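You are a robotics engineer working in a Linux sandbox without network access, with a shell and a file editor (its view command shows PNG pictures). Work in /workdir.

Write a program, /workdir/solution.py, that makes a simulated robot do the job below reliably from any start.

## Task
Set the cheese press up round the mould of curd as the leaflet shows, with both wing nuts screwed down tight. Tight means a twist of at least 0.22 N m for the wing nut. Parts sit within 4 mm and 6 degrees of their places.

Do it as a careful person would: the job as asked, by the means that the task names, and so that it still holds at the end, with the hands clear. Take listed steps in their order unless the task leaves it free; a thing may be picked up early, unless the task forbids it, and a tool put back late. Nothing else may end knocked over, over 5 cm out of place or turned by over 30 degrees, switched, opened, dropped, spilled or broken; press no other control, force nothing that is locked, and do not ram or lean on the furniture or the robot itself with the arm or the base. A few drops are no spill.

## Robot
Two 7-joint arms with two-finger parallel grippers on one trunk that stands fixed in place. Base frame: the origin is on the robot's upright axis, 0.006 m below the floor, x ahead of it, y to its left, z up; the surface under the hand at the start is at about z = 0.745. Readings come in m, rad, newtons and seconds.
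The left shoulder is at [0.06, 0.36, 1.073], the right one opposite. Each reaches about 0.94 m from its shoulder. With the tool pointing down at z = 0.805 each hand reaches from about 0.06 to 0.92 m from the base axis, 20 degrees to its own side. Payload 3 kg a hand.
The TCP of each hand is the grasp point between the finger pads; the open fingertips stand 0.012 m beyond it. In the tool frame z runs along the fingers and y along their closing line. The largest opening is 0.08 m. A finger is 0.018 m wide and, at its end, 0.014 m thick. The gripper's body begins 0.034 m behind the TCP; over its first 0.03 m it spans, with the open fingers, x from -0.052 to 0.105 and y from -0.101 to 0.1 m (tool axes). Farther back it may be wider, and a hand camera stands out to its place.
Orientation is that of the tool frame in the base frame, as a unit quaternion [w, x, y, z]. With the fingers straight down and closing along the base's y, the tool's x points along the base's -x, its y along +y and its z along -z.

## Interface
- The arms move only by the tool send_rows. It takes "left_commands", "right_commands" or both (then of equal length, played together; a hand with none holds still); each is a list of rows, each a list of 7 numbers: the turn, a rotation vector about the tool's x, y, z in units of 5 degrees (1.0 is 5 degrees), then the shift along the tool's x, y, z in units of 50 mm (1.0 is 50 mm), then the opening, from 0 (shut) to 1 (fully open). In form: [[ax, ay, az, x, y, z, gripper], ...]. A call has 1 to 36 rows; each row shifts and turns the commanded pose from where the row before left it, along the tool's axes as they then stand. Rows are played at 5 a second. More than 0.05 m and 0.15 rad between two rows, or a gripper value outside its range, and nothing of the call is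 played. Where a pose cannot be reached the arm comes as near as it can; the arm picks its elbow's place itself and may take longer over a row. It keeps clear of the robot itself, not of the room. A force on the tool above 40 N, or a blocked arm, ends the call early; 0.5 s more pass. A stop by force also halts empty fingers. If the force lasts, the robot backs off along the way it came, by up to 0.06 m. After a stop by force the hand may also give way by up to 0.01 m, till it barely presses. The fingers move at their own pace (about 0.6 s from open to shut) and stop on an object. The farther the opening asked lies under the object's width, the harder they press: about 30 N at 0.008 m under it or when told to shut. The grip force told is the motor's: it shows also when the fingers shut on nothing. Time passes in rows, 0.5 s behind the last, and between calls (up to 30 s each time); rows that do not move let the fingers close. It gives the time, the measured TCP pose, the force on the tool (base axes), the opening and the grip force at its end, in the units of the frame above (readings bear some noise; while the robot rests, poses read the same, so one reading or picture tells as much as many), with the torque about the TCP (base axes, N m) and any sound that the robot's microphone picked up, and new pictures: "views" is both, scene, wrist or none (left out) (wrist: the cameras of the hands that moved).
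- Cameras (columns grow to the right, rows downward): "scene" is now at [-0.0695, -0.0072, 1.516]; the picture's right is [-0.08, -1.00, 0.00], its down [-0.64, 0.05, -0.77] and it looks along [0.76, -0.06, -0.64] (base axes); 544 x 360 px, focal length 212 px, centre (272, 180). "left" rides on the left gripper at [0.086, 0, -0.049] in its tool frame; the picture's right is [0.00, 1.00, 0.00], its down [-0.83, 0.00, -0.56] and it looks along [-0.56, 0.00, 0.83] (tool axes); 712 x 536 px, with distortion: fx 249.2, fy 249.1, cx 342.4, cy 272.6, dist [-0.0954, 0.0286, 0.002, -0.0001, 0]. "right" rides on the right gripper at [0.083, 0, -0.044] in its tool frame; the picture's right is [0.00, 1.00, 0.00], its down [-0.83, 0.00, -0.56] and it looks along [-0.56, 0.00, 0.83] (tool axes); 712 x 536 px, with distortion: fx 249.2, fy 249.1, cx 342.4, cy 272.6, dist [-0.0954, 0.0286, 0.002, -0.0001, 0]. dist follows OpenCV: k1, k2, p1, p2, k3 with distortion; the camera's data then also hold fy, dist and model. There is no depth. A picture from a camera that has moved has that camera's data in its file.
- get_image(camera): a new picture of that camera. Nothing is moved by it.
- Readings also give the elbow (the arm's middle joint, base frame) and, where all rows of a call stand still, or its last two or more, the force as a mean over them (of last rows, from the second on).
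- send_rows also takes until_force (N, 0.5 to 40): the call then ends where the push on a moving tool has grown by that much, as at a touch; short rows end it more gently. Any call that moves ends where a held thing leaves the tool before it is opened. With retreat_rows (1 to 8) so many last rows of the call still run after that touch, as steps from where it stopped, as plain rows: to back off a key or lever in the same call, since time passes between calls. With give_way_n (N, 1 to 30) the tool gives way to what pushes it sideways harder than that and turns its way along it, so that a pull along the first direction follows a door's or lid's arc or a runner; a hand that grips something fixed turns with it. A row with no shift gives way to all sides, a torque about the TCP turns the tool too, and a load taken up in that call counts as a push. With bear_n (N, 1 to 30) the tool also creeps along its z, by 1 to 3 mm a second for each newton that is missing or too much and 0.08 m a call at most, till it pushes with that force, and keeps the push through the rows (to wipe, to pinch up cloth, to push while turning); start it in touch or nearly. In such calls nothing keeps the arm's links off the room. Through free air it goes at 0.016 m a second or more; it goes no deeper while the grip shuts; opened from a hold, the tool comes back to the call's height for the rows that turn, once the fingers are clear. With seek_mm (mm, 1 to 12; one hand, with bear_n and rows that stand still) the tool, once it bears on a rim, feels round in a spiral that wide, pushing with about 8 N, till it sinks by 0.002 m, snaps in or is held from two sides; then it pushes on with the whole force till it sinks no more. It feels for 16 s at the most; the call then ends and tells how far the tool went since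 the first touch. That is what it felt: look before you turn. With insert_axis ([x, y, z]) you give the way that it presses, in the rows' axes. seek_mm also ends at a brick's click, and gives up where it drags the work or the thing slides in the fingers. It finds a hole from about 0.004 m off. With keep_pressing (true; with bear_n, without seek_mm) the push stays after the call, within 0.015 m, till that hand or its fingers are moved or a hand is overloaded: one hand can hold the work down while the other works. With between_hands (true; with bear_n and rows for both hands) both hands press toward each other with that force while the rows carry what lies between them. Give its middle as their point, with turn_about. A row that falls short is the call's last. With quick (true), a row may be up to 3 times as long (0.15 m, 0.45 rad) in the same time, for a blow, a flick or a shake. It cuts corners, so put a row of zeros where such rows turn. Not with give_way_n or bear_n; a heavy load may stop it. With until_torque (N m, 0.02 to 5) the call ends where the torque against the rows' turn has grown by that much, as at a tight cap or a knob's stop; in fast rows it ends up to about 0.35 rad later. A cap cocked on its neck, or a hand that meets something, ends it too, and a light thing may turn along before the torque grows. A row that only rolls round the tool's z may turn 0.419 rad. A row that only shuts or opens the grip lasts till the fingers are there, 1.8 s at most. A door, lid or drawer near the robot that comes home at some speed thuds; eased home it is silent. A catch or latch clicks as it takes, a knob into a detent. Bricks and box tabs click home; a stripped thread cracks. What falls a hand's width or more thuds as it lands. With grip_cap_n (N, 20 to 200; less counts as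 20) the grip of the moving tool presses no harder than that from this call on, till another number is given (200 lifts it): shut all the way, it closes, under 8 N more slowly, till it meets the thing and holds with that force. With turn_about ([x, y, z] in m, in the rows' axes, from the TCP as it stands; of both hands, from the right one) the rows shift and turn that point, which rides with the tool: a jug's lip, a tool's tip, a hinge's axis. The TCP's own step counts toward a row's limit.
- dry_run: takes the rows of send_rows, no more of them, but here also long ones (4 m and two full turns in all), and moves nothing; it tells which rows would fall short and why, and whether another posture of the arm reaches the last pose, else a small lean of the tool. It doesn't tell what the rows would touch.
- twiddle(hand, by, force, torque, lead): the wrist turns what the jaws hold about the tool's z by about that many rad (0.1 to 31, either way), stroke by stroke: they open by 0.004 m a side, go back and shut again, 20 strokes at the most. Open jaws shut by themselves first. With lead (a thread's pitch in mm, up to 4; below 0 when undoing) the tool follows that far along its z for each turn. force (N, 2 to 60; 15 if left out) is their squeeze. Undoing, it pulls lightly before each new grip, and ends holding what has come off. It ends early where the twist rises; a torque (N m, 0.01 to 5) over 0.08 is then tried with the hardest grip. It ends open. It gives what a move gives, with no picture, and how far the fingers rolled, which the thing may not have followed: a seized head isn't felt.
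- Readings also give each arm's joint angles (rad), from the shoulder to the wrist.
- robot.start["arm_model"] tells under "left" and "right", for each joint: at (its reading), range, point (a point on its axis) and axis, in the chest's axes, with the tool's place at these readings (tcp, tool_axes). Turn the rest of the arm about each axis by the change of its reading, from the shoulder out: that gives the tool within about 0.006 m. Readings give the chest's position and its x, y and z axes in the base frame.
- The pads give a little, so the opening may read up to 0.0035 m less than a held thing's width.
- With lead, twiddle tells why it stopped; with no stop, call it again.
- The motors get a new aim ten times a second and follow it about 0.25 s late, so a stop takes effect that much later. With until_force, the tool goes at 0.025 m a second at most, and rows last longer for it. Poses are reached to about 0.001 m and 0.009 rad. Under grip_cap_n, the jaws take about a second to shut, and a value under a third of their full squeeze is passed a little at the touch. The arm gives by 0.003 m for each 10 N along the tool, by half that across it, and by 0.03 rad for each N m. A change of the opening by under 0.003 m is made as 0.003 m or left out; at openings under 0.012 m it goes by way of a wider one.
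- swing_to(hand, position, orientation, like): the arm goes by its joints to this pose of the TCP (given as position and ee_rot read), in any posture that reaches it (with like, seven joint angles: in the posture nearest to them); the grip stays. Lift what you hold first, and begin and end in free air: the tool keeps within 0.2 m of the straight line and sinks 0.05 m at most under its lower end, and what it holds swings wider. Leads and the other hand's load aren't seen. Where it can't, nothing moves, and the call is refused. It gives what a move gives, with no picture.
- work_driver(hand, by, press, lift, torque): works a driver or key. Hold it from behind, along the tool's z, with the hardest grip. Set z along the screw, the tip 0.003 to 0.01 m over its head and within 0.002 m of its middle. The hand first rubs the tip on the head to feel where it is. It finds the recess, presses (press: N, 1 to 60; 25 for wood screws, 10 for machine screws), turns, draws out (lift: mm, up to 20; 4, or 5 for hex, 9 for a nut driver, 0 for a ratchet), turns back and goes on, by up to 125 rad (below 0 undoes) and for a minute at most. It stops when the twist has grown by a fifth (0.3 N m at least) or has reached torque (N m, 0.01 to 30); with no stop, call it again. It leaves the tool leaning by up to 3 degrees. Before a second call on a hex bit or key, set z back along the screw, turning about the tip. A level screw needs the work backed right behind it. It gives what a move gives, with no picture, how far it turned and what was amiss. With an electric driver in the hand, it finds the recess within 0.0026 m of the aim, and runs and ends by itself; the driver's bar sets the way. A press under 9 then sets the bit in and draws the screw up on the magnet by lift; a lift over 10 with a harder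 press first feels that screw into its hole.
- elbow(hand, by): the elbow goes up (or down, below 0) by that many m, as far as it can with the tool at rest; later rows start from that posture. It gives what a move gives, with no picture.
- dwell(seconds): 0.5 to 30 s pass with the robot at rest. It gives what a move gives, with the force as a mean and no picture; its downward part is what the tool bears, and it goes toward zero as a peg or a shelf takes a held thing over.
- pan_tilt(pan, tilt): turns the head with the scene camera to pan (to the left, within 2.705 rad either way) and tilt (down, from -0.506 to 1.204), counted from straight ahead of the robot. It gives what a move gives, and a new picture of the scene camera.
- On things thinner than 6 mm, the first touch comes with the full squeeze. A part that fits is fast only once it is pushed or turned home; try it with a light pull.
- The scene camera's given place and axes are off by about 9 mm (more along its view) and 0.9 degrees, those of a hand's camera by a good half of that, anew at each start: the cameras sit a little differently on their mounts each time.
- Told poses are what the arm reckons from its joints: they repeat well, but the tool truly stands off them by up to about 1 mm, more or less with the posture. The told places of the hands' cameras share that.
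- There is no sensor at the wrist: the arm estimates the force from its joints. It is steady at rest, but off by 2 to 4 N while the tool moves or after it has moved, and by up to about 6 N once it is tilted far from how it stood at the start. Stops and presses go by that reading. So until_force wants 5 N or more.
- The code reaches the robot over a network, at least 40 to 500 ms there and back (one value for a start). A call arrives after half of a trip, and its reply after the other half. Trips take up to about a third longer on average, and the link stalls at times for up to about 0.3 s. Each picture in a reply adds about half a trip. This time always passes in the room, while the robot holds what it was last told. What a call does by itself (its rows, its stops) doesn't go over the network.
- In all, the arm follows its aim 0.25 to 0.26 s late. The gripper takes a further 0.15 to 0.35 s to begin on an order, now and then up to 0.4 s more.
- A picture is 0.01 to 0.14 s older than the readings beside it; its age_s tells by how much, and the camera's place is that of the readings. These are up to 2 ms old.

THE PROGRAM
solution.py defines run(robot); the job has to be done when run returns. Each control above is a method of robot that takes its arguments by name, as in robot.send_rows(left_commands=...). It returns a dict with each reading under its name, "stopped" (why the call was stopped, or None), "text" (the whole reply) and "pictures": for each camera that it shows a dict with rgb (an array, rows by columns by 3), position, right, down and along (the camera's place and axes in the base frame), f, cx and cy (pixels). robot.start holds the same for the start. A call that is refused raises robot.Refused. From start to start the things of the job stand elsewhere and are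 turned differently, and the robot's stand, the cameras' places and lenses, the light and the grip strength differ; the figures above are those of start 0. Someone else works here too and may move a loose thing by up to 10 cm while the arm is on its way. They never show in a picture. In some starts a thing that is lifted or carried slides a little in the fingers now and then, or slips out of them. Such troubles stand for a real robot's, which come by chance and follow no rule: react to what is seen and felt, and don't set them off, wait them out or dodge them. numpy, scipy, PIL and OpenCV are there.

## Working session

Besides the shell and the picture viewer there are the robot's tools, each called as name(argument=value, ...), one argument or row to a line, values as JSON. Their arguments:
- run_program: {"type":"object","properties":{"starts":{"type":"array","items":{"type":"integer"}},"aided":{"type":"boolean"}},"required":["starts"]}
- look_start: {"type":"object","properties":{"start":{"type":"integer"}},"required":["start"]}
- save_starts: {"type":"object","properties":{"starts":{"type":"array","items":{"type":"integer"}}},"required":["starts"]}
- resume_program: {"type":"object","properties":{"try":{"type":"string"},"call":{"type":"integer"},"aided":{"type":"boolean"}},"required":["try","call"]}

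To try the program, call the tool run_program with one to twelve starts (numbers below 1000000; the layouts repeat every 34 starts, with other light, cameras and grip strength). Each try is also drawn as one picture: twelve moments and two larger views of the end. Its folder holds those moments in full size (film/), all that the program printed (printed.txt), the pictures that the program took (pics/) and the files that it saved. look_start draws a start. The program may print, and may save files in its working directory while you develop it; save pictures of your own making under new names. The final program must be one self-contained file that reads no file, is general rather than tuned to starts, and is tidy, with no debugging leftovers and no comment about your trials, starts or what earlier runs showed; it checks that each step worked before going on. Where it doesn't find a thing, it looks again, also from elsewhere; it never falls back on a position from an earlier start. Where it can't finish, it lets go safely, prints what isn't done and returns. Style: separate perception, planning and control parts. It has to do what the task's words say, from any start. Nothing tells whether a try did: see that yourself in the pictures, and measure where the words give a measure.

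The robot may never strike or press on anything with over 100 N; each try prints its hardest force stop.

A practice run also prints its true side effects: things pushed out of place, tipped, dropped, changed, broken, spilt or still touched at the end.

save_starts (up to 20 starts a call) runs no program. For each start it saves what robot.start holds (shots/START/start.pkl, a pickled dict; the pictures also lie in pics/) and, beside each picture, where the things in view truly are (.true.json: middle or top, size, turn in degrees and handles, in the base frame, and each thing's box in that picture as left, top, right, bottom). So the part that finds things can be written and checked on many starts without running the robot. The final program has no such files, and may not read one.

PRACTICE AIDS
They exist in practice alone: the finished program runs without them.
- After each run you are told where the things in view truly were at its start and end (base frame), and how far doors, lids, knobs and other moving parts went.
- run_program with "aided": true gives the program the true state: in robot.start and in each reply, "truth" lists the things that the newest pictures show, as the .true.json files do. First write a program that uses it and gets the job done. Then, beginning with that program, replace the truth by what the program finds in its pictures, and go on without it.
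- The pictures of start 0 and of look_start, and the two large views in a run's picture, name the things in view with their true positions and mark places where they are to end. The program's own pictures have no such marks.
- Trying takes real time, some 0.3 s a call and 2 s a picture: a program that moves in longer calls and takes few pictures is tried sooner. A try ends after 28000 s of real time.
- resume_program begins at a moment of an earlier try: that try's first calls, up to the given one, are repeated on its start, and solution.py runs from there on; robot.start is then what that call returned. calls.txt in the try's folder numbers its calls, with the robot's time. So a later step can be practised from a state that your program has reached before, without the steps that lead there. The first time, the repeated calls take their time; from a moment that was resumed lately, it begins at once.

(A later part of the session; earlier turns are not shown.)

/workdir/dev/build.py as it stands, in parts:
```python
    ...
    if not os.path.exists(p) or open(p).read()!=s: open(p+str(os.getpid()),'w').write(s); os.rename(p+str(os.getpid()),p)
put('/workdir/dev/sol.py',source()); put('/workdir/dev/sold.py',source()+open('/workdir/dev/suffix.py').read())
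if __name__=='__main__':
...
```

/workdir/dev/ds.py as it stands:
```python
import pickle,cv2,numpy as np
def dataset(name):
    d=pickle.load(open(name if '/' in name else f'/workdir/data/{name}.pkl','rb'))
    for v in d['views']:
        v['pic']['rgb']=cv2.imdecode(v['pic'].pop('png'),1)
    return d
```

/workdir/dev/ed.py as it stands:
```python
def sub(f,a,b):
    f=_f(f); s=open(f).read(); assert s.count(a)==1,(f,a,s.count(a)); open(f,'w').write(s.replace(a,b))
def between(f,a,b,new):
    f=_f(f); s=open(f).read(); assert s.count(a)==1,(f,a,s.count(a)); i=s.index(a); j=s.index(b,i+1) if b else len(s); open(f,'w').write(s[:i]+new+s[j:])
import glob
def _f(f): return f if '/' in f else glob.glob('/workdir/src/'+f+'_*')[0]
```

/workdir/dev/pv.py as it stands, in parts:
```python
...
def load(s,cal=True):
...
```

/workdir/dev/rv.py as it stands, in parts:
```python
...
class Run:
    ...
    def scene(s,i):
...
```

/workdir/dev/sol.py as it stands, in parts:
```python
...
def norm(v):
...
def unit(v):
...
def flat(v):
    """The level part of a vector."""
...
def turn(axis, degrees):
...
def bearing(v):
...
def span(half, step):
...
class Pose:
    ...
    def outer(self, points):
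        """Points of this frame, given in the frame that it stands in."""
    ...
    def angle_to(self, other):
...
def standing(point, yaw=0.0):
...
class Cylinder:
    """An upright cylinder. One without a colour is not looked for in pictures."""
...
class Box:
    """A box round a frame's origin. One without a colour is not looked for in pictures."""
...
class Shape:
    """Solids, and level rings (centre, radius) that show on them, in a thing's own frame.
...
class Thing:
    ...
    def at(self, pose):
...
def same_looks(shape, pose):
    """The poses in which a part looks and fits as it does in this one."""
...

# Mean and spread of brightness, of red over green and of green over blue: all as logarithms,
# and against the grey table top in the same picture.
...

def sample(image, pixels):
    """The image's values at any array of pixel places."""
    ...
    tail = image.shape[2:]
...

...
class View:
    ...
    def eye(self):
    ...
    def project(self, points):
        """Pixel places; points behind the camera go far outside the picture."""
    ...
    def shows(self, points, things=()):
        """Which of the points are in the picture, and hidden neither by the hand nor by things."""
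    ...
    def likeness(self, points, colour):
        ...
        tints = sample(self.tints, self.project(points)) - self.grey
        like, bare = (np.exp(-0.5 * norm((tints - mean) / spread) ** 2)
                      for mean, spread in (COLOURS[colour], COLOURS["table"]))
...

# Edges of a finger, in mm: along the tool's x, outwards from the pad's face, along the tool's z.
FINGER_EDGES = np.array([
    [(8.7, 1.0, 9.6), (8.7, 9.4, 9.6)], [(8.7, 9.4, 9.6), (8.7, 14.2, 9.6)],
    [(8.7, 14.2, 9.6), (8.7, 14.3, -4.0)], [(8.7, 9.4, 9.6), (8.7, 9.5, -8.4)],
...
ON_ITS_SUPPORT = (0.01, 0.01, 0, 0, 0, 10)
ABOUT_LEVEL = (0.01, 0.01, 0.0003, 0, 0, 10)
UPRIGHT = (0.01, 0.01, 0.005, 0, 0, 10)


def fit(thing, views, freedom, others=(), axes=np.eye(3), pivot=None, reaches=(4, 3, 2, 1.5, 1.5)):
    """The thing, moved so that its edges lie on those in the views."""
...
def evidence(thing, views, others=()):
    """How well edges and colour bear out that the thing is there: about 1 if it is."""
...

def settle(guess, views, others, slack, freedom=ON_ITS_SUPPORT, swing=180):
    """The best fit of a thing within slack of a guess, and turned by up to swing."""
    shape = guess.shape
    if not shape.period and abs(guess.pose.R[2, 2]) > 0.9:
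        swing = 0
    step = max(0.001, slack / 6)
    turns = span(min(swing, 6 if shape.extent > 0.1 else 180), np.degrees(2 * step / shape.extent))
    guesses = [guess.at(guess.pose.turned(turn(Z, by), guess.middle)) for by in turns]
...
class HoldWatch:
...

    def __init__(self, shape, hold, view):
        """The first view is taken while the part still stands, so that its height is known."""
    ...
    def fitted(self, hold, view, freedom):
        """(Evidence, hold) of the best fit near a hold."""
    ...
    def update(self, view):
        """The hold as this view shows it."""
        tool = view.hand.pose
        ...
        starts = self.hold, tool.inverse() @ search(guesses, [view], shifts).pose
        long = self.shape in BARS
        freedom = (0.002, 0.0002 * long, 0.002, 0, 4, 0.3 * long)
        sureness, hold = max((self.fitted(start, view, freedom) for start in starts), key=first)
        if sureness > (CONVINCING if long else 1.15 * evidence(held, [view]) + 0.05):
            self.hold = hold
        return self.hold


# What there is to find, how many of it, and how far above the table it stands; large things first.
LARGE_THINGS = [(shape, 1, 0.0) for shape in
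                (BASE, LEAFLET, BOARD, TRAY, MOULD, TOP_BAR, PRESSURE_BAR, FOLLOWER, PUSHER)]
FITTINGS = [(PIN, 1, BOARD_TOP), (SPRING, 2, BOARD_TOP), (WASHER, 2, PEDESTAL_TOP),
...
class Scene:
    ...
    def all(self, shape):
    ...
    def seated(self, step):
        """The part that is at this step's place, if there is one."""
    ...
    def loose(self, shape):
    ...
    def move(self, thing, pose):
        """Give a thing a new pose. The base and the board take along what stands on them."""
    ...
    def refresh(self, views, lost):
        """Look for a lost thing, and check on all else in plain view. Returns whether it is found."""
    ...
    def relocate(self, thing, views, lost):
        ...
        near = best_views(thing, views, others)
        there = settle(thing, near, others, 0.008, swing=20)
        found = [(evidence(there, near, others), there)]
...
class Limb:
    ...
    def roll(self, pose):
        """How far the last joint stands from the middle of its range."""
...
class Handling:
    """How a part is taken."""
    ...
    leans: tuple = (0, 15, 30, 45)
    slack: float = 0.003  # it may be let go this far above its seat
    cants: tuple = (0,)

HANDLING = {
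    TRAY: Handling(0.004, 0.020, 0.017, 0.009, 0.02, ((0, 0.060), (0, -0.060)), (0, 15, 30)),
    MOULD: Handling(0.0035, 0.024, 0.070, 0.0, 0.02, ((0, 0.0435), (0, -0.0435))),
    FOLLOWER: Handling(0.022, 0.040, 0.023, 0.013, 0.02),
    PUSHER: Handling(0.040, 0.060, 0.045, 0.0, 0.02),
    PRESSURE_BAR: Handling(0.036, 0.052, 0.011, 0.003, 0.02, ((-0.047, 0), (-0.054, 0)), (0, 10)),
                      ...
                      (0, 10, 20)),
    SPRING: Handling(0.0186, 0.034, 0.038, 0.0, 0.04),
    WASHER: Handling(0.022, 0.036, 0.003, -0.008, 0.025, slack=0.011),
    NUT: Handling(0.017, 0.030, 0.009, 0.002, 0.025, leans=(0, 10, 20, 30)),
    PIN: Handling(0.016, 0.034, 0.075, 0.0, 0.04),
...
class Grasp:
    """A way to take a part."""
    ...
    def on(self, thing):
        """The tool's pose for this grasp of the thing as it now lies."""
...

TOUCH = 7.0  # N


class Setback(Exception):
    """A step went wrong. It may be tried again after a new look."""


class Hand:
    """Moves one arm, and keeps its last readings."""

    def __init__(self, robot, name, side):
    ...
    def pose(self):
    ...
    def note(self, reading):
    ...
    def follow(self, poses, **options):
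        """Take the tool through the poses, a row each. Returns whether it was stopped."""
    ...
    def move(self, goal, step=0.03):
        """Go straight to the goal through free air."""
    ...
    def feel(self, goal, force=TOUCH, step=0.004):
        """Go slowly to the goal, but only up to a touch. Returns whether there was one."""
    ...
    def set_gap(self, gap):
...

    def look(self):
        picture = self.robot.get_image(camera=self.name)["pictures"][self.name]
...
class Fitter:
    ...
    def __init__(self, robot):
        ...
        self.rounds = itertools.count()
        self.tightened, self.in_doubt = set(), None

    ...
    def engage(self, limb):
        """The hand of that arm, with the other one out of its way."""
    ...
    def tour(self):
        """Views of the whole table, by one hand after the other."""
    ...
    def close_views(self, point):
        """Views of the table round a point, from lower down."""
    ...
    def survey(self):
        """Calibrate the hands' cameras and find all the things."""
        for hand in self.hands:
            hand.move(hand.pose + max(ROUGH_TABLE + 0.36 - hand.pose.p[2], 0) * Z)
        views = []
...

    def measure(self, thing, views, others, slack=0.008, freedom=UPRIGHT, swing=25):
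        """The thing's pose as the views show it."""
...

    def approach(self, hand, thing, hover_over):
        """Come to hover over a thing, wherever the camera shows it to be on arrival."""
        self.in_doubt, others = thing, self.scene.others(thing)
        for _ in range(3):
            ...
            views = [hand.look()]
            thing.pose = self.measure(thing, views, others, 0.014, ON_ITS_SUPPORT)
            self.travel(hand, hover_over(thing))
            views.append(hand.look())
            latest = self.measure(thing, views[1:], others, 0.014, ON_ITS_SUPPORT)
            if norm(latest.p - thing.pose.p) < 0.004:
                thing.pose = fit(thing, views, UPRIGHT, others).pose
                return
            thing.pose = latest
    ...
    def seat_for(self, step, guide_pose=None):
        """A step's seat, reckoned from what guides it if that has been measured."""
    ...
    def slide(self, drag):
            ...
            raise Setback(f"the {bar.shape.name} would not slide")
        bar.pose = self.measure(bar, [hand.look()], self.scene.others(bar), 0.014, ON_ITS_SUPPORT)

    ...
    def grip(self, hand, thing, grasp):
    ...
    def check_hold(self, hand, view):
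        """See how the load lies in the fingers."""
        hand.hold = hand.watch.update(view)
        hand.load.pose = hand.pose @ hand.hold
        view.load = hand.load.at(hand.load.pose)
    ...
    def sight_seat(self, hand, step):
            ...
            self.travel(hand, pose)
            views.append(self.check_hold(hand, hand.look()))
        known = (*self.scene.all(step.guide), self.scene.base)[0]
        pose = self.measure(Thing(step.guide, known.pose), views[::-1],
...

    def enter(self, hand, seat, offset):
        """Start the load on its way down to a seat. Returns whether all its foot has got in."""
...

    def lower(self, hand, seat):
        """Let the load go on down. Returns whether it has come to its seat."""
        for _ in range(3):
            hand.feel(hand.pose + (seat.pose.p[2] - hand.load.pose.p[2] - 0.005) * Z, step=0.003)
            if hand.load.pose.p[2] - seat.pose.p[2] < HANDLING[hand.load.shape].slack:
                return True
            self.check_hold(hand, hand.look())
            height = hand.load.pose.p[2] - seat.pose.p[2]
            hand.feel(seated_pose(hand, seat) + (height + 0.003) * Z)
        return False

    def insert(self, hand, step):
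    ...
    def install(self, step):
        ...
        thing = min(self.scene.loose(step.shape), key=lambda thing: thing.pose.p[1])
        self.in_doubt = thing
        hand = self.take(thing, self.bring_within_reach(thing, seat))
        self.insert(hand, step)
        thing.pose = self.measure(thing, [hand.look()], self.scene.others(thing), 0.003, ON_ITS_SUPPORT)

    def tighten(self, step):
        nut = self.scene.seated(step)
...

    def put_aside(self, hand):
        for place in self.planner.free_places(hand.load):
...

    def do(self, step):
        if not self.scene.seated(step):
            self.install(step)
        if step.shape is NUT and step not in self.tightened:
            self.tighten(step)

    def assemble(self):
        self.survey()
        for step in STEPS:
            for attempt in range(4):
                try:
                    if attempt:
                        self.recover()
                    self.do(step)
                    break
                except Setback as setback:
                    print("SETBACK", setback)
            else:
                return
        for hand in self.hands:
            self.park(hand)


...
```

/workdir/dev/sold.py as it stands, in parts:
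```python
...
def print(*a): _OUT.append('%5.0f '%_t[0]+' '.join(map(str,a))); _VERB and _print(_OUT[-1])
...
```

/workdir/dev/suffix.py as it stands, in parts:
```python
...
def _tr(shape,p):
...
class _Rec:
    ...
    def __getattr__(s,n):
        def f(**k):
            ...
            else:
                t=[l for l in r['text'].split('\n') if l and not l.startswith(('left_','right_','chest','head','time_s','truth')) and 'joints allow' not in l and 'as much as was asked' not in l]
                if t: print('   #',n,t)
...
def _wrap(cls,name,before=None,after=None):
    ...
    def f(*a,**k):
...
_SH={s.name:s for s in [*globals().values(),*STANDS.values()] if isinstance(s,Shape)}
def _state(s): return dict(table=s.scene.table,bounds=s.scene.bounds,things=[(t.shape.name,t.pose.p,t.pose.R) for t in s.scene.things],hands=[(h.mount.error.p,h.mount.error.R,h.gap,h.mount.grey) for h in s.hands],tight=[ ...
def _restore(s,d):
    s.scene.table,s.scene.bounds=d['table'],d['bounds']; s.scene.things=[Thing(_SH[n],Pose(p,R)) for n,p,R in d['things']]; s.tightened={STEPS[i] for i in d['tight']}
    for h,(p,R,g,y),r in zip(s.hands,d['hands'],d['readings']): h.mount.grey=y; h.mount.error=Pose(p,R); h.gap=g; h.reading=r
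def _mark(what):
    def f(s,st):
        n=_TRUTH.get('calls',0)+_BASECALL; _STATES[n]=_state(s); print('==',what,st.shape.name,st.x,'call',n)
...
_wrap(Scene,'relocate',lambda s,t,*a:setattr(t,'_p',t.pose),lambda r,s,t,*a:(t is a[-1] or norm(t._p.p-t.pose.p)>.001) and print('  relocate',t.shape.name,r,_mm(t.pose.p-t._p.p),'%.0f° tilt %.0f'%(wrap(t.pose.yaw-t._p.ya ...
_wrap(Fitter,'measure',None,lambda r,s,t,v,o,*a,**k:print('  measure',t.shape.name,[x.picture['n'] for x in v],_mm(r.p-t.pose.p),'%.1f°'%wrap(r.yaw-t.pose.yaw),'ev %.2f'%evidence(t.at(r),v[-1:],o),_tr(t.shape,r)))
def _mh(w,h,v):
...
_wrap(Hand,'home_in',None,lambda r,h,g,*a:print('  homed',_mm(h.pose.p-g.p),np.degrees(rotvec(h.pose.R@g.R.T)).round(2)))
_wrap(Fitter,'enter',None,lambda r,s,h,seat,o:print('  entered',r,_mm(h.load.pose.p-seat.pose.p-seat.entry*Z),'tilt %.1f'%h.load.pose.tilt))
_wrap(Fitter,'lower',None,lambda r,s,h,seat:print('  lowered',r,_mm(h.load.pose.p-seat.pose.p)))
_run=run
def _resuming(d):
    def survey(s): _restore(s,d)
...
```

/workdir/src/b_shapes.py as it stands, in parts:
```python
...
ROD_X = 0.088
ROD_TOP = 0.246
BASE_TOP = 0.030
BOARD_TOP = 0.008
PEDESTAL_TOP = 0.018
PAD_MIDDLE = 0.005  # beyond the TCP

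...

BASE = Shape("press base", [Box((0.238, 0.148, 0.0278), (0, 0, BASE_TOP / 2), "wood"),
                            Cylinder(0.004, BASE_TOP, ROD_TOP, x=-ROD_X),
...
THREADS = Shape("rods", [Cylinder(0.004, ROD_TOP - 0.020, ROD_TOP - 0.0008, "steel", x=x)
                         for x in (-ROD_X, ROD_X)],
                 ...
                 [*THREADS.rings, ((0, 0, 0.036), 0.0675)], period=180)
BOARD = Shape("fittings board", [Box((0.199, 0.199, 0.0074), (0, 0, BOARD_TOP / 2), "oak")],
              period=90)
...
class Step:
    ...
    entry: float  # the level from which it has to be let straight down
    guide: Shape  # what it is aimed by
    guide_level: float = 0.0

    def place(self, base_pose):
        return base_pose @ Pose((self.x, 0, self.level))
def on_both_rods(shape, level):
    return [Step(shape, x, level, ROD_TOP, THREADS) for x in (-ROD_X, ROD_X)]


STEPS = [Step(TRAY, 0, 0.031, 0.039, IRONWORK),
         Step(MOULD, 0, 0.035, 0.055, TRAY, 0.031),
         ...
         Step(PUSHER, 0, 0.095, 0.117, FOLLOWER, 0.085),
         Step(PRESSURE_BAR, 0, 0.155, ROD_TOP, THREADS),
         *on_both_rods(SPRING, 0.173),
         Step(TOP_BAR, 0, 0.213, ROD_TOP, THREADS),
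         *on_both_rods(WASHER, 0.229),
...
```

View /tmp/m.png

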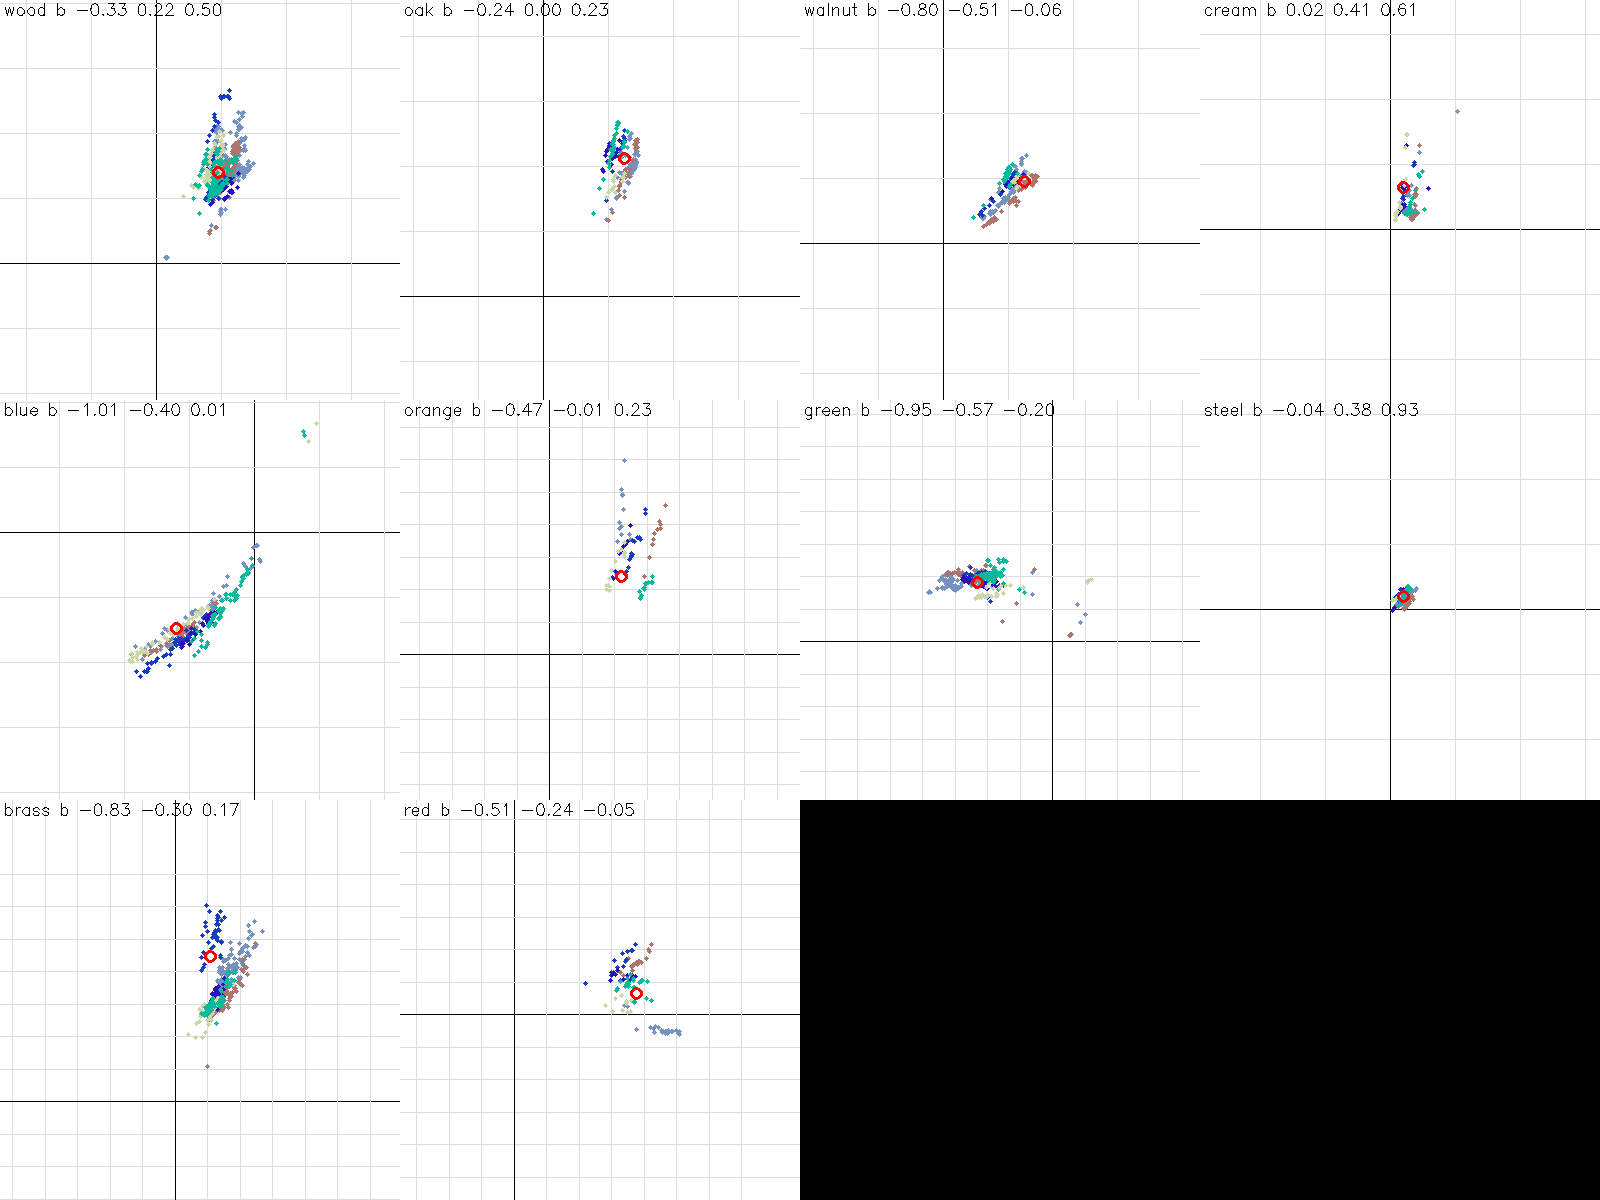

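```bash
cd /workdir/dev && python - <<'E'
from pv import *
D=pickle.load(open('tints.pkl','rb'))
for s in range(12):
    V,M,T=load(s); T=[t for t in T if t.shape is not S.LEAFLET]; out=[]
    for i,v in enumerate(V):
      for t in T:
        core=t.pose.outer(t.shape.core); sh=v.shows(core,[x for x in T if x is not t]); d=S.norm(v.eye.p-t.middle)
        if sh.mean()>.4 and d<min(.55,22*t.shape.extent): out.append((t.shape.name,t.shape.mark.colour,i,d,S.sample(v.tints,v.project(core[sh]))-v.grey))
    D['a%d'%s]=out
pickle.dump(D,open('tints.pkl','wb'))
for c in S.COLOURS:
    X=[[x[4] for x in D[r] if x[1]==c] for r in D]; X=[x for x in X if x]
    if not X: continue
    M=np.array([np.median(y,0) for x in X for y in x]); A=np.vstack([y[np.random.randint(len(y),size=20)] for x in X for y in x]); m=np.median(M,0); u=S.unit(m[1:]); F=np.array([[1,0,0],[0,*u],[0,-u[1],u[0]]])
    print(c,m,'sat %.2f'%S.norm(m[1:]),'views 2/98',np.percentile((M-m)@F.T,[2,98],axis=0).T.ravel(),'pix 10/90',np.percentile((A-m)@F.T,[10,90],axis=0).T.ravel())
E
```

```text
wood [0.22 0.24 0.36] sat 0.43 views 2/98 [-0.54  0.29 -0.13  0.18 -0.09  0.1 ] pix 10/90 [-0.4   0.24 -0.12  0.12 -0.07  0.06]
oak [-0.01  0.31  0.54] sat 0.62 views 2/98 [-0.25  0.23 -0.17  0.13 -0.06  0.08] pix 10/90 [-0.27  0.23 -0.13  0.11 -0.06  0.07]
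walnut [-0.52  0.28  0.23] sat 0.36 views 2/98 [-0.27  0.45 -0.18  0.1  -0.11  0.06] pix 10/90 [-0.46  0.27 -0.14  0.09 -0.06  0.04]
cream [0.34 0.06 0.08] sat 0.10 views 2/98 [-0.31  0.27 -0.05  0.19 -0.05  0.09] pix 10/90 [-0.38  0.28 -0.04  0.21 -0.04  0.09]
blue [-0.32 -0.26 -0.37] sat 0.45 views 2/98 [-0.68  0.34 -0.35  0.21 -0.13  0.09] pix 10/90 [-0.57  0.38 -0.26  0.18 -0.09  0.06]
orange [0.01 0.58 0.69] sat 0.90 views 2/98 [-0.47  0.25 -0.28  0.49 -0.26  0.39] pix 10/90 [-0.52  0.22 -0.23  0.45 -0.23  0.23]
green [-0.54 -0.56  0.49] sat 0.74 views 2/98 [-0.36  0.28 -0.55  0.22 -0.22  0.2 ] pix 10/90 [-0.46  0.33 -0.24  0.21 -0.21  0.17]
steel [0.4  0.05 0.03] sat 0.06 views 2/98 [-0.43  0.52 -0.03  0.05 -0.03  0.04] pix 10/90 [-0.29  0.35 -0.02  0.04 -0.02  0.03]
brass [-0.27  0.33  0.86] sat 0.92 views 2/98 [-0.53  0.48 -0.24  0.51 -0.13  0.22] pix 10/90 [-0.58  0.44 -0.23  0.45 -0.11  0.11]
red [-0.25  0.92  0.23] sat 0.95 views 2/98 [-0.24  0.2  -0.21  0.24 -0.45  0.26] pix 10/90 [-0.24  0.22 -0.27  0.24 -0.42  0.23]
```

```bash
cd /workdir/dev && python - <<'E'
from rv import *
R=Run('015_start4')
for nm,k,r in R.L[-8:]:
    if nm=='send_rows': print(r['time_s'],len(k['left_commands']),r['left_position'],r['left_gripper_width'],r['left_gripper_force'],r['stopped'],[l for l in r['text'].split('\n') if 'sound' in l or 'heard' in l])
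print(R.L[-1][2].keys())
E
grep -l 'left the' ../runs/*/log.txt
```

```text
446.5 10 [0.6336, 0.2398, 0.7677] 0.0517 0.1 None []
447.5 1 [0.6332, 0.2399, 0.7632] 0.0517 0.1 None []
448.5 1 [0.6333, 0.2401, 0.7604] 0.0517 0.0 None []
450.6 2 [0.6332, 0.2401, 0.7604] 0.0358 27.9 None []
452.8 4 [0.6331, 0.2404, 0.7793] 0.0358 27.7 None []
455.0 5 [0.6338, 0.2396, 0.8708] 0.0 0.0 stopped in row 5 (left hand): the held thing left the tool; the commanded pose is now the measured one []
dict_keys(['stopped', 'text', 'time_s', 'left_position', 'left_ee_rot', 'left_wrist_force', 'left_ft_torque', 'left_gripper_width', 'left_gripper_force', 'left_joint angles', 'left_elbow', 'right_position', 'right_ee_rot', 'right_wrist_force', 'right_ft_torque', 'right_gripper_width', 'right_gripper_force', 'right_joint angles', 'right_elbow', "left joints allow a turn about the tool's z of", 'chest position', 'chest axes', 'head pan, tilt', 'stopped in row 5 (left hand)', 'truth', 'pictures'])
../runs/013_start3/log.txt
../runs/015_start4/log.txt
```

```bash
cd /workdir/dev && python - <<'E'
from ed import *
between('c','# Mean and spread of brightness','def sample(','''# Tints against the grey table top in the same picture: brightness, red over green and green over
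# blue, as logarithms. Then their spread in brightness, in saturation and in hue.
COLOURS = {
    "table": ((-0.05, 0.0, 0.0), (0.22, 0.04, 0.045)),
    "wood": ((0.15, 0.24, 0.37), (0.50, 0.17, 0.11)),
    "oak": ((-0.03, 0.31, 0.53), (0.45, 0.20, 0.11)),
    "walnut": ((-0.52, 0.26, 0.21), (0.38, 0.16, 0.10)),
    "white": ((0.52, 0.06, 0.08), (0.30, 0.09, 0.07)),
    "cream": ((0.33, 0.05, 0.15), (0.35, 0.16, 0.08)),
    "blue": ((-0.25, -0.26, -0.35), (0.65, 0.24, 0.13)),
    "orange": ((-0.03, 0.58, 0.78), (0.50, 0.38, 0.30)),
    "green": ((-0.54, -0.56, 0.49), (0.70, 0.30, 0.25)),
    "steel": ((0.30, 0.05, 0.04), (0.55, 0.13, 0.09)),
    "brass": ((-0.30, 0.33, 1.08), (0.70, 0.30, 0.18)),
    "red": ((-0.25, 0.92, 0.20), (0.45, 0.32, 0.32)),
}


def resemblance(tints, colour):
    mean, spread = COLOURS[colour]
    return np.exp(-0.5 * norm((tints - mean) @ turn(X, bearing(mean[1:])) / spread) ** 2)


''')
between('c','        like, bare = (np.exp','\n\n# Edges of a finger','''        bare = 0 if colour == "steel" else resemblance(tints, "table")
        return resemblance(tints, colour) * (1 - bare)
''')
sub('c','''UPRIGHT = (0.01, 0.01, 0.005, 0, 0, 10)
''','''UPRIGHT = (0.01, 0.01, 0.005, 0, 0, 10)
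BY_A_HAIR = (0.0004, 0.0004, 0.0002, 0, 0, 0.1)
''')
between('b','BASE = Shape(','BOARD = Shape','''THREADS = Shape("threads", [Cylinder(0.0038, ROD_TOP - 0.014, ROD_TOP - 0.0008, "steel", x=x)
                            for x in (-ROD_X, ROD_X)],
                [((x, 0, ROD_TOP), 0.0031) for x in (-ROD_X, ROD_X)], period=180)
IRONWORK = Shape("rods and ring",
                 [*THREADS.solids,
                  *(Cylinder(radius, BASE_TOP, top, "steel", x=x) for x in (-ROD_X, ROD_X)
                    for radius, top in ((0.004, ROD_TOP - 0.021), (0.008, BASE_TOP + 0.0015)))],
                 [*THREADS.rings, ((0, 0, 0.036), 0.0675)], period=180)
BASE = Shape("press base",
             [Box((0.238, 0.148, 0.0278), (0, 0, BASE_TOP / 2), "wood"), *IRONWORK.solids],
             IRONWORK.rings, period=180, crispness=0.65)
''')
between('b','    guide: Shape  # what','    def place(','''    guide: Shape = BASE  # the thing that it is aimed by
    guide_level: float = 0.0

''')
sub('b','ROD_TOP, THREADS) for x','ROD_TOP) for x')
sub('b','0.039, IRONWORK)','0.039)')
sub('b','0.155, ROD_TOP, THREADS)','0.155, ROD_TOP)')
sub('b','0.213, ROD_TOP, THREADS)','0.213, ROD_TOP)')
sub('b','BASE_TOP = 0.030\n','BASE_TOP = 0.030\nNUT_DOWN = 0.232  # the level of a nut that meets its washer\nPITCH = 0.00125\n')
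# hold watch
between('d','        long = self.shape in BARS','\n\n# What there is to find','''        long = self.shape in BARS
        freedom = (0.002, 0.0002 * long, 0.002, 0, 4, 0.3 * long)
        sureness, hold = max((self.fitted(start, view, freedom) for start in starts), key=first)
        if not long:
            sureness, hold = max((0.87 * sureness, hold), self.fitted(self.hold, view, self.SAGGING),
                                 key=first)
        if sureness < 0.35:
            return None
        self.hold = hold
        return hold
''')
sub('d','''    def __init__(self, shape, hold, view):''','''    SAGGING = (0.00005, 0, 0.0002, 0, 0.1, 0)

    def __init__(self, shape, hold, view):''')
sub('d','"""The hold as this view shows it."""','"""The hold as this view shows it; None if it is far from the last one."""')
# handling
sub('e','''    slack: float = 0.003  # it may be let go this far above its seat
''','''    drop: float = 0.0005  # it is let go this far above its seat
    slack: float = 0.003  # or, at a touch, this far
''')
sub('e','Handling(0.0186, 0.034, 0.038, 0.0, 0.04)','Handling(0.020, 0.034, 0.038, 0.0, 0.04, slack=0.012)')
sub('e','Handling(0.022, 0.036, 0.003, -0.008, 0.025, slack=0.011)','Handling(0.024, 0.038, 0.003, -0.008, 0.025, drop=0.006, slack=0.011)')
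sub('e','NUT: Handling(0.017,','NUT: Handling(0.0176,')
# control
sub('f','''    """A step went wrong. It may be tried again after a new look."""
''','''    """A step went wrong. It may be tried again after a new look."""

    def __init__(self, what, missing=None):
        super().__init__(what)
        self.missing = missing  # a thing that was not seen at its place
''')
between('f','    def measure(','    def approach(','''    def measure(self, thing, views, slack, freedom=ON_ITS_SUPPORT):
        """The thing's pose as the views show it, within slack of where it is thought to be."""
        others = self.scene.others(thing, *(hand.load for hand in self.hands))
        seen = fit(settle(thing, views, others, slack), views, freedom, others)
        if evidence(seen, views, others) < 0.45:
            raise Setback(f"the {thing.shape.name} is not where it was expected", thing)
        return seen.pose

''')
sub('f','self.measure(thing, views, others, 0.014, ON_ITS_SUPPORT)','self.measure(thing, views, 0.014)')
sub('f','self.measure(thing, views[1:], others, 0.014, ON_ITS_SUPPORT)','self.measure(thing, views[1:], 0.014)')
sub('f','''                thing.pose = fit(thing, views, UPRIGHT, others).pose
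''','''                freedom = ABOUT_LEVEL if thing in self.scene.loose(thing.shape) else UPRIGHT
                thing.pose = fit(thing, views, freedom, self.scene.others(thing)).pose
''')
sub('f','self.in_doubt, others = thing, self.scene.others(thing)','self.in_doubt = thing')
sub('f','self.measure(bar, [hand.look()], self.scene.others(bar), 0.014, ON_ITS_SUPPORT)','self.measure(bar, [hand.look()], 0.014)')
sub('f','''        hand.hold = hand.watch.update(view)
''','''        if not hand.watch.update(view):
            raise Setback(f"the {hand.load.shape.name} has turned in the fingers")
        hand.hold = hand.watch.hold
''')
between('f','        known = (*self.scene.all','    def enter(','''        guide = self.scene.all(step.guide)[0]
        pose = self.measure(guide, views, 0.005, ON_ITS_SUPPORT if step.guide is BASE else ABOUT_LEVEL)
        if step.entry == ROD_TOP:
            self.scene.move(guide, pose)
            pose = fit(Thing(THREADS, pose), views, BY_A_HAIR, self.scene.others(guide, hand.load),
                       reaches=(2, 1.5, 1.5)).pose
        return self.seat_for(step, pose)

''')
between('f','    def lower(','            self.check_hold(hand, hand.look())\n            height','''    def lower(self, hand, seat):
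        """Let the load go on down. Returns whether it has come to its seat.

        It is not pressed there, since the bars rock on the pusher.
        """
        rules = HANDLING[hand.load.shape]
        for _ in range(3):
            hand.feel(hand.pose + (seat.pose.p[2] + rules.drop - hand.load.pose.p[2]) * Z, step=0.003)
            if hand.load.pose.p[2] - seat.pose.p[2] < rules.slack:
                return True
''')
sub('f','self.measure(thing, [hand.look()], self.scene.others(thing), 0.003, ON_ITS_SUPPORT)','self.measure(thing, [hand.look()], 0.003)')
between('f','    def tighten(','    def put_aside(','''    # ---- screwing the nuts down

    def grip_nut(self, step):
        """Take the nut on a rod by its hub. Returns the hand, and the nut's height over its washer."""
        nut = self.scene.seated(step)
        limb = min(self.planner.limbs, key=lambda limb: norm(nut.pose.p - limb.shoulder))
        hand = self.engage(limb)
        grasp = min((Grasp((0, 0), 0, 0, pose.R) for pose in same_looks(NUT, nut.pose)),
                    key=lambda grasp: abs(limb.roll(grasp.on(nut)) - 40))
        self.grip(hand, nut, grasp)
        return hand, nut.pose.p[2] - self.scene.table - NUT_DOWN

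    def leave_nut(self, hand, step):
        nut = self.scene.seated(step)
        hand.set_gap(0.046)
        nut.pose = standing((hand.pose @ hand.hold).p, (hand.pose @ hand.hold).yaw)
        hand.move(hand.pose + 0.045 * Z, 0.015)
        nut.pose = self.measure(nut, [hand.look()], 0.005)

    def run_down(self, step):
        """Screw a nut down till it all but meets its washer; any farther, and it tips the bars."""
        for _ in range(8):
            hand, height = self.grip_nut(step)
            if height > 0.005:
                hand.follow([hand.pose @ standing((0, 0, 0), by) for by in range(10, 91, 10)], bear_n=5)
            if height > 0.001:
                hand.screw(min(height / PITCH, 2.5))
            self.leave_nut(hand, step)
            if height < 2.5 * PITCH:
                return
        raise Setback("a wing nut won't go down its thread")

    def tighten(self):
        """Screw both nuts down in turn, till each has held against the wanted twist."""
        steps = [step for step in STEPS if step.shape is NUT]
        for step in steps:
            self.run_down(step)
        held = 0
        for step in steps[::-1] * 6:
            hand, _ = self.grip_nut(step)
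            hand.screw(1)
            held = held + 1 if hand.try_twist() > TIGHT else 0
            self.leave_nut(hand, step)
            if held == 3:
                self.tight = True
                return
        raise Setback("the wing nuts won't come tight")

    # ---- setbacks

    def recover(self, setback):
        """Free the hands, and find the part and everything else anew."""
        thing = self.in_doubt
        for hand in self.hands:
            if hand.load:
                self.put_aside(hand)
            elif hand.pose.p[2] < self.scene.table + ROD_TOP + 0.05:
                hand.set_gap(max(hand.gap, HANDLING[thing.shape].gap))
                hand.move(hand.pose + 0.03 * Z, 0.01)
        for lost in dict.fromkeys([setback.missing or thing, thing]):
            if not self.scene.refresh(self.close_views(flat(lost.pose.p) + self.scene.table * Z), lost):
                self.scene.refresh(self.tour(), lost)

''')
between('f','    def do(','        for hand in self.hands:\n            self.park','''    def do(self, step):
        if step.shape is PIN and not self.tight:
            self.tighten()
        if not self.scene.seated(step):
            self.install(step)

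    def assemble(self):
        self.survey()
        for step in STEPS:
            setback = None
            for _ in range(4):
                try:
                    if setback:
                        self.recover(setback)
                    self.do(step)
                    break
                except Setback as latest:
                    print("SETBACK", latest)
                    setback = latest
            else:
                return
''')
sub('f','self.tightened, self.in_doubt = set(), None','self.tight, self.in_doubt = False, None')
sub('f','TOUCH = 7.0  # N\n','TOUCH = 7.0  # N\nTIGHT = 0.26  # N m: what the task asks, and a margin for the error of the reading\n')
sub('f','''    def look(self):''','''    def screw(self, turns):
        """Turn the gripped nut down by so many turns, or till it is tight. The jaws end open."""
        self.note(self.robot.twiddle(hand=self.name, by=2 * np.pi * turns, lead=1000 * PITCH,
                                     torque=TIGHT + 0.06))
        self.gap = self.width

    def try_twist(self):
        """Grip the nut again and turn it on slowly. Returns the twist that it holds against."""
        self.set_gap(0)
        before = self.reading[self.name + "_ft_torque"][2]
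        self.follow([self.pose @ standing((0, 0, 0), by / 2) for by in range(1, 25)],
                    until_torque=TIGHT + 0.06)
        return self.reading[self.name + "_ft_torque"][2] - before

    def look(self):''')
sub('d','def settle(guess, views, others, slack, freedom=ON_ITS_SUPPORT, swing=180):\n    """The best fit of a thing within slack of a guess, and turned by up to swing."""\n    shape = guess.shape\n    if not shape.period and abs(guess.pose.R[2, 2]) > 0.9:\n        swing = 0\n',
 'def settle(guess, views, others, slack, freedom=ON_ITS_SUPPORT):\n    """The best fit of a thing within slack of a guess. A small thing may be turned any way."""\n    shape = guess.shape\n    swing = shape.period / 2 if abs(guess.pose.R[2, 2]) > 0.99 else 180\n')
sub('d','span(min(swing, 6 if shape.extent > 0.1 else 180), ','span(6 if shape.extent > 0.1 else swing, ')
sub('d','0.008, swing=20)','0.008)')
S='/workdir/dev/suffix.py'
sub(S,"tight=[STEPS.index(x) for x in s.tightened]","tight=s.tight")
sub(S,"s.tightened={STEPS[i] for i in d['tight']}","s.tight=d['tight']")
sub(S,"def f(s,st):","def f(s,st=STEPS[-2]):")
sub(S,"lambda r,s,t,v,o,*a,**k:print('  measure'","lambda r,s,t,v,*a,**k:print('  measure'")
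sub(S,"evidence(t.at(r),v[-1:],o)","evidence(t.at(r),v,s.scene.others(t,*(h.load for h in s.hands)))")
sub(S,"and 'as much as was asked' not in l]","and (n=='twiddle' or 'as much as was asked' not in l)]")
sub(S,"'tilt %.1f'%h.load","'lean %.1f'%h.load")
sub(S,'_run=run\n','''_wrap(Hand,'try_twist',lambda h:setattr(h,'_p',h.pose),lambda r,h:print('  twist %.2f'%r,'after %.1f°'%h._p.angle_to(h.pose),h.width,h.reading[h.name+'_ft_torque']))
_wrap(Fitter,'grip_nut',None,lambda r,s,st:print('  nut',st.x,'height %.1f'%(1000*r[1]),_tr(NUT,s.scene.seated(st).pose),'bar tilt',[t['tilt'] for t in _TRUTH['now'] if t['name']=='top bar']))
_run=run
''')
E
python build.py; python holdtest.py 015_start0 spring washer nut mould | head -12;  (timeout 500 python t2.py 0 1 2 3 5 6 > /tmp/o1 &  timeout 500 python t2.py 4 7 8 9 10 11; wait; cat /tmp/o1)
```

```text
t0 22  mould dz -0.4 dx -1.6 ev 0.79 | 0.64>0.63 -0 -0 -0° UPD | 0.76>0.83 1 -0 0° UPD | 0.81>0.85 0 -0 -0° UPD 
t0 57 spring dz 0.1 dx 0.2 ev 1.00 | 1.04>1.08 -1 0 1° UPD | 1.02>1.02 1 -1 -1° UPD | 1.02>1.03 0 -0 0° UPD | 1.01>1.04 -0 -0 1° UPD | 1.04>1.05 -0 -0 0° UPD | 1.03>1.03 0 -0 1° UPD 
t0 69 spring dz 0.2 dx 0.3 ev 0.85 | 0.86>0.87 0 -0 1° UPD | 0.88>0.95 1 -0 4° UPD | 0.79>0.84 0 -1 0° UPD | 0.43>0.42 -0 0 0° UPD 
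t0 77 spring dz -0.3 dx -0.5 ev 0.73 | 0.78>0.89 2 -2 4° UPD | 0.86>0.86 -1 1 1° UPD | 0.91>0.86 0 -1 -2° UPD 
t0 95 washer dz -0.3 dx -0.3 ev 0.93 | 0.61>0.76 -0 -1 0° UPD | 0.79>0.84 -0 1 1° UPD | 0.76>0.78 -1 0 1° UPD | 0.72>0.74 -0 0 1° UPD | 0.76>0.77 -0 0 1° UPD | 0.64>0.78 -1 -0 1° UPD 
t0 131 washer dz -0.3 dx -0.7 ev 1.06 | 0.75>1.00 -1 -0 0° UPD | 0.99>1.03 -1 1 0° UPD | 0.92>0.94 -1 1 1° UPD | 0.99>1.02 -1 1 1° UPD | 0.94>1.02 -1 0 0° UPD | 0.99>1.02 -1 1 1° UPD 
t0 144 washer dz -0.1 dx -0.4 ev 1.11 | 1.06>1.13 -0 1 1° UPD | 1.12>1.12 -1 1 1° UPD | 0.05>0.06 0 0 2° 
t0 164 washer dz 0.0 dx 1.5 ev 0.82 | 1.01>1.11 -1 2 0° UPD | 0.98>1.07 -2 1 -0° UPD | 0.95>0.93 -1 1 -0° UPD 
t0 171 ng nut dz -0.1 dx 0.1 ev 0.83 | 0.88>0.94 1 -1 2° UPD | 0.83>0.89 1 -1 2° UPD | 0.93>0.93 1 -1 2° UPD 
t0 181 ng nut dz -0.1 dx -0.3 ev 0.94 | 0.89>0.89 1 -1 1° UPD | 0.82>0.83 1 -1 1° UPD 
t0 189 ng nut dz 0.3 dx 0.9 ev 0.84 | 0.91>0.99 0 -1 2° UPD | 0.89>0.92 -0 -0 1° UPD | 0.90>0.92 -1 1 -1° UPD | 0.88>0.92 1 -0 3° UPD | 0.97>1.01 -1 1 -3° UPD | 0.81>0.86 -0 -0 1° UPD 
t0 203 ng nut dz -0.0 dx -0.1 ev 1.00 | 0.91>0.98 0 -1 2° UPD | 0.75>0.80 -0 -0 2° UPD 
4 26s [] dT 0.9 bas 97 (17) lea 111/3mm (70) boa 105 (57) tra 114 (14) mou 106 (12) bar 105 (33) bar 112 (40) dis 96 (35) blo 98 (32) pin 85 (5) spr 113 111 (0) was 116 113 (7) nut 109 99 (29) 
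7 24s [] dT 0.5 bas 96 (21) lea 94/3mm (44) boa 97 (12) tra 113 (27) mou 101 (15) bar 104 (18) bar 106 (41) dis 100 (39) blo 101 (31) pin 99 (8) spr 114 111 (0) was 120 116 (13) nut 105 101 (9) 
8 26s [] dT -0.4 bas 97 (16) lea 113/4mm (69) boa 104 (55) tra 115 (34) mou 103 (27) bar 99 (48) bar 106 (42) dis 98 (36) blo 100 (31) pin 91 (4) spr 116 115 (0) was 118 117 (9) nut 107 103 (22) 
9 25s [] dT -0.0 bas 97 (26) lea 109/3mm (60) boa 109 (56) tra 110 (12) mou 105 (19) bar 98 (47) bar 105 (29) dis 84 (37) blo 94 (50) pin 93 (8) spr 120 119 (0) was 118 117 (4) nut 117 99 (30) 
10 25s [] dT -0.2 bas 97 (22) lea 110/3mm (64) boa 102 (47) tra 107 (2) mou 102 (13) bar 107 (56) bar 107 (39) dis 92 (34) blo 91 (25) pin 105 (5) spr 118 106 (0) was 117 116 (14) nut 105 102 (9) 
11 24s [] dT -1.0 bas 100 (20) lea 109/4mm (59) boa 106 (24) tra 106 (31) mou 99 (18) bar 104 (28) bar 105 (40) dis 98 (33) blo 58 (26) pin 91 (5) spr 115 109 (0) was 119 116 (11) nut 114 107 (26) 
0 25s [] dT 0.4 bas 103 (33) lea 113 (55) boa 109 (61) tra 112 (10) mou 105/3mm (24) bar 99 (54) bar 105 (39) dis 95 (36) blo 107 (42) pin 91 (7) spr 112 108 (0) was 116 114 (9) nut 104 100 (11) 
1 24s [] dT 0.2 bas 98 (23) lea 96/4mm (54) boa 99 (53) tra 110 (11) mou 99 (19) bar 109 (32) bar 105 (27) dis 90 (30) blo 95 (16) pin 104 (8) spr 118 113 (0) was 115 115 (11) nut 96 80 (5) 
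2 25s [] dT 0.0 bas 97 (23) lea 109/3mm (58) boa 103 (54) tra 111 (30) mou 85/5mm (11) bar 101 (35) bar 106 (34) dis 97 (33) blo 103 (16) pin 102 (6) spr 111 105 (0) was 117 117 (15) nut 93 74 (52) 
3 25s [] dT -0.3 bas 101 (34) lea 104 (44) boa 104 (23) tra 110 (22) mou 109 (15) bar 104 (47) bar 105 (42) dis 91 (40) blo 104 (28) pin 77 (4) spr 113 110 (0) was 118 114 (16) nut 99 94 (22) 
5 26s [] dT 1.1 bas 96 (14) lea 103/3mm (56) boa 104 (47) tra 112 (35) mou 106 (24) bar 100 (32) bar 105 (33) dis 97 (38) blo 88 (20) pin 83 (6) spr 111 109 (0) was 112 110 (12) nut 100 100 (24) 
6 25s [] dT 1.3 bas 95 (15) lea 110/4mm (54) boa 101 (60) tra 112 (33) mou 102 (27) bar 95 (51) bar 106 (71) dis 94 (34) blo 93 (43) pin 86 (13) spr 108 101 (0) was 114 112 (8) nut 91 85 (32) 
```

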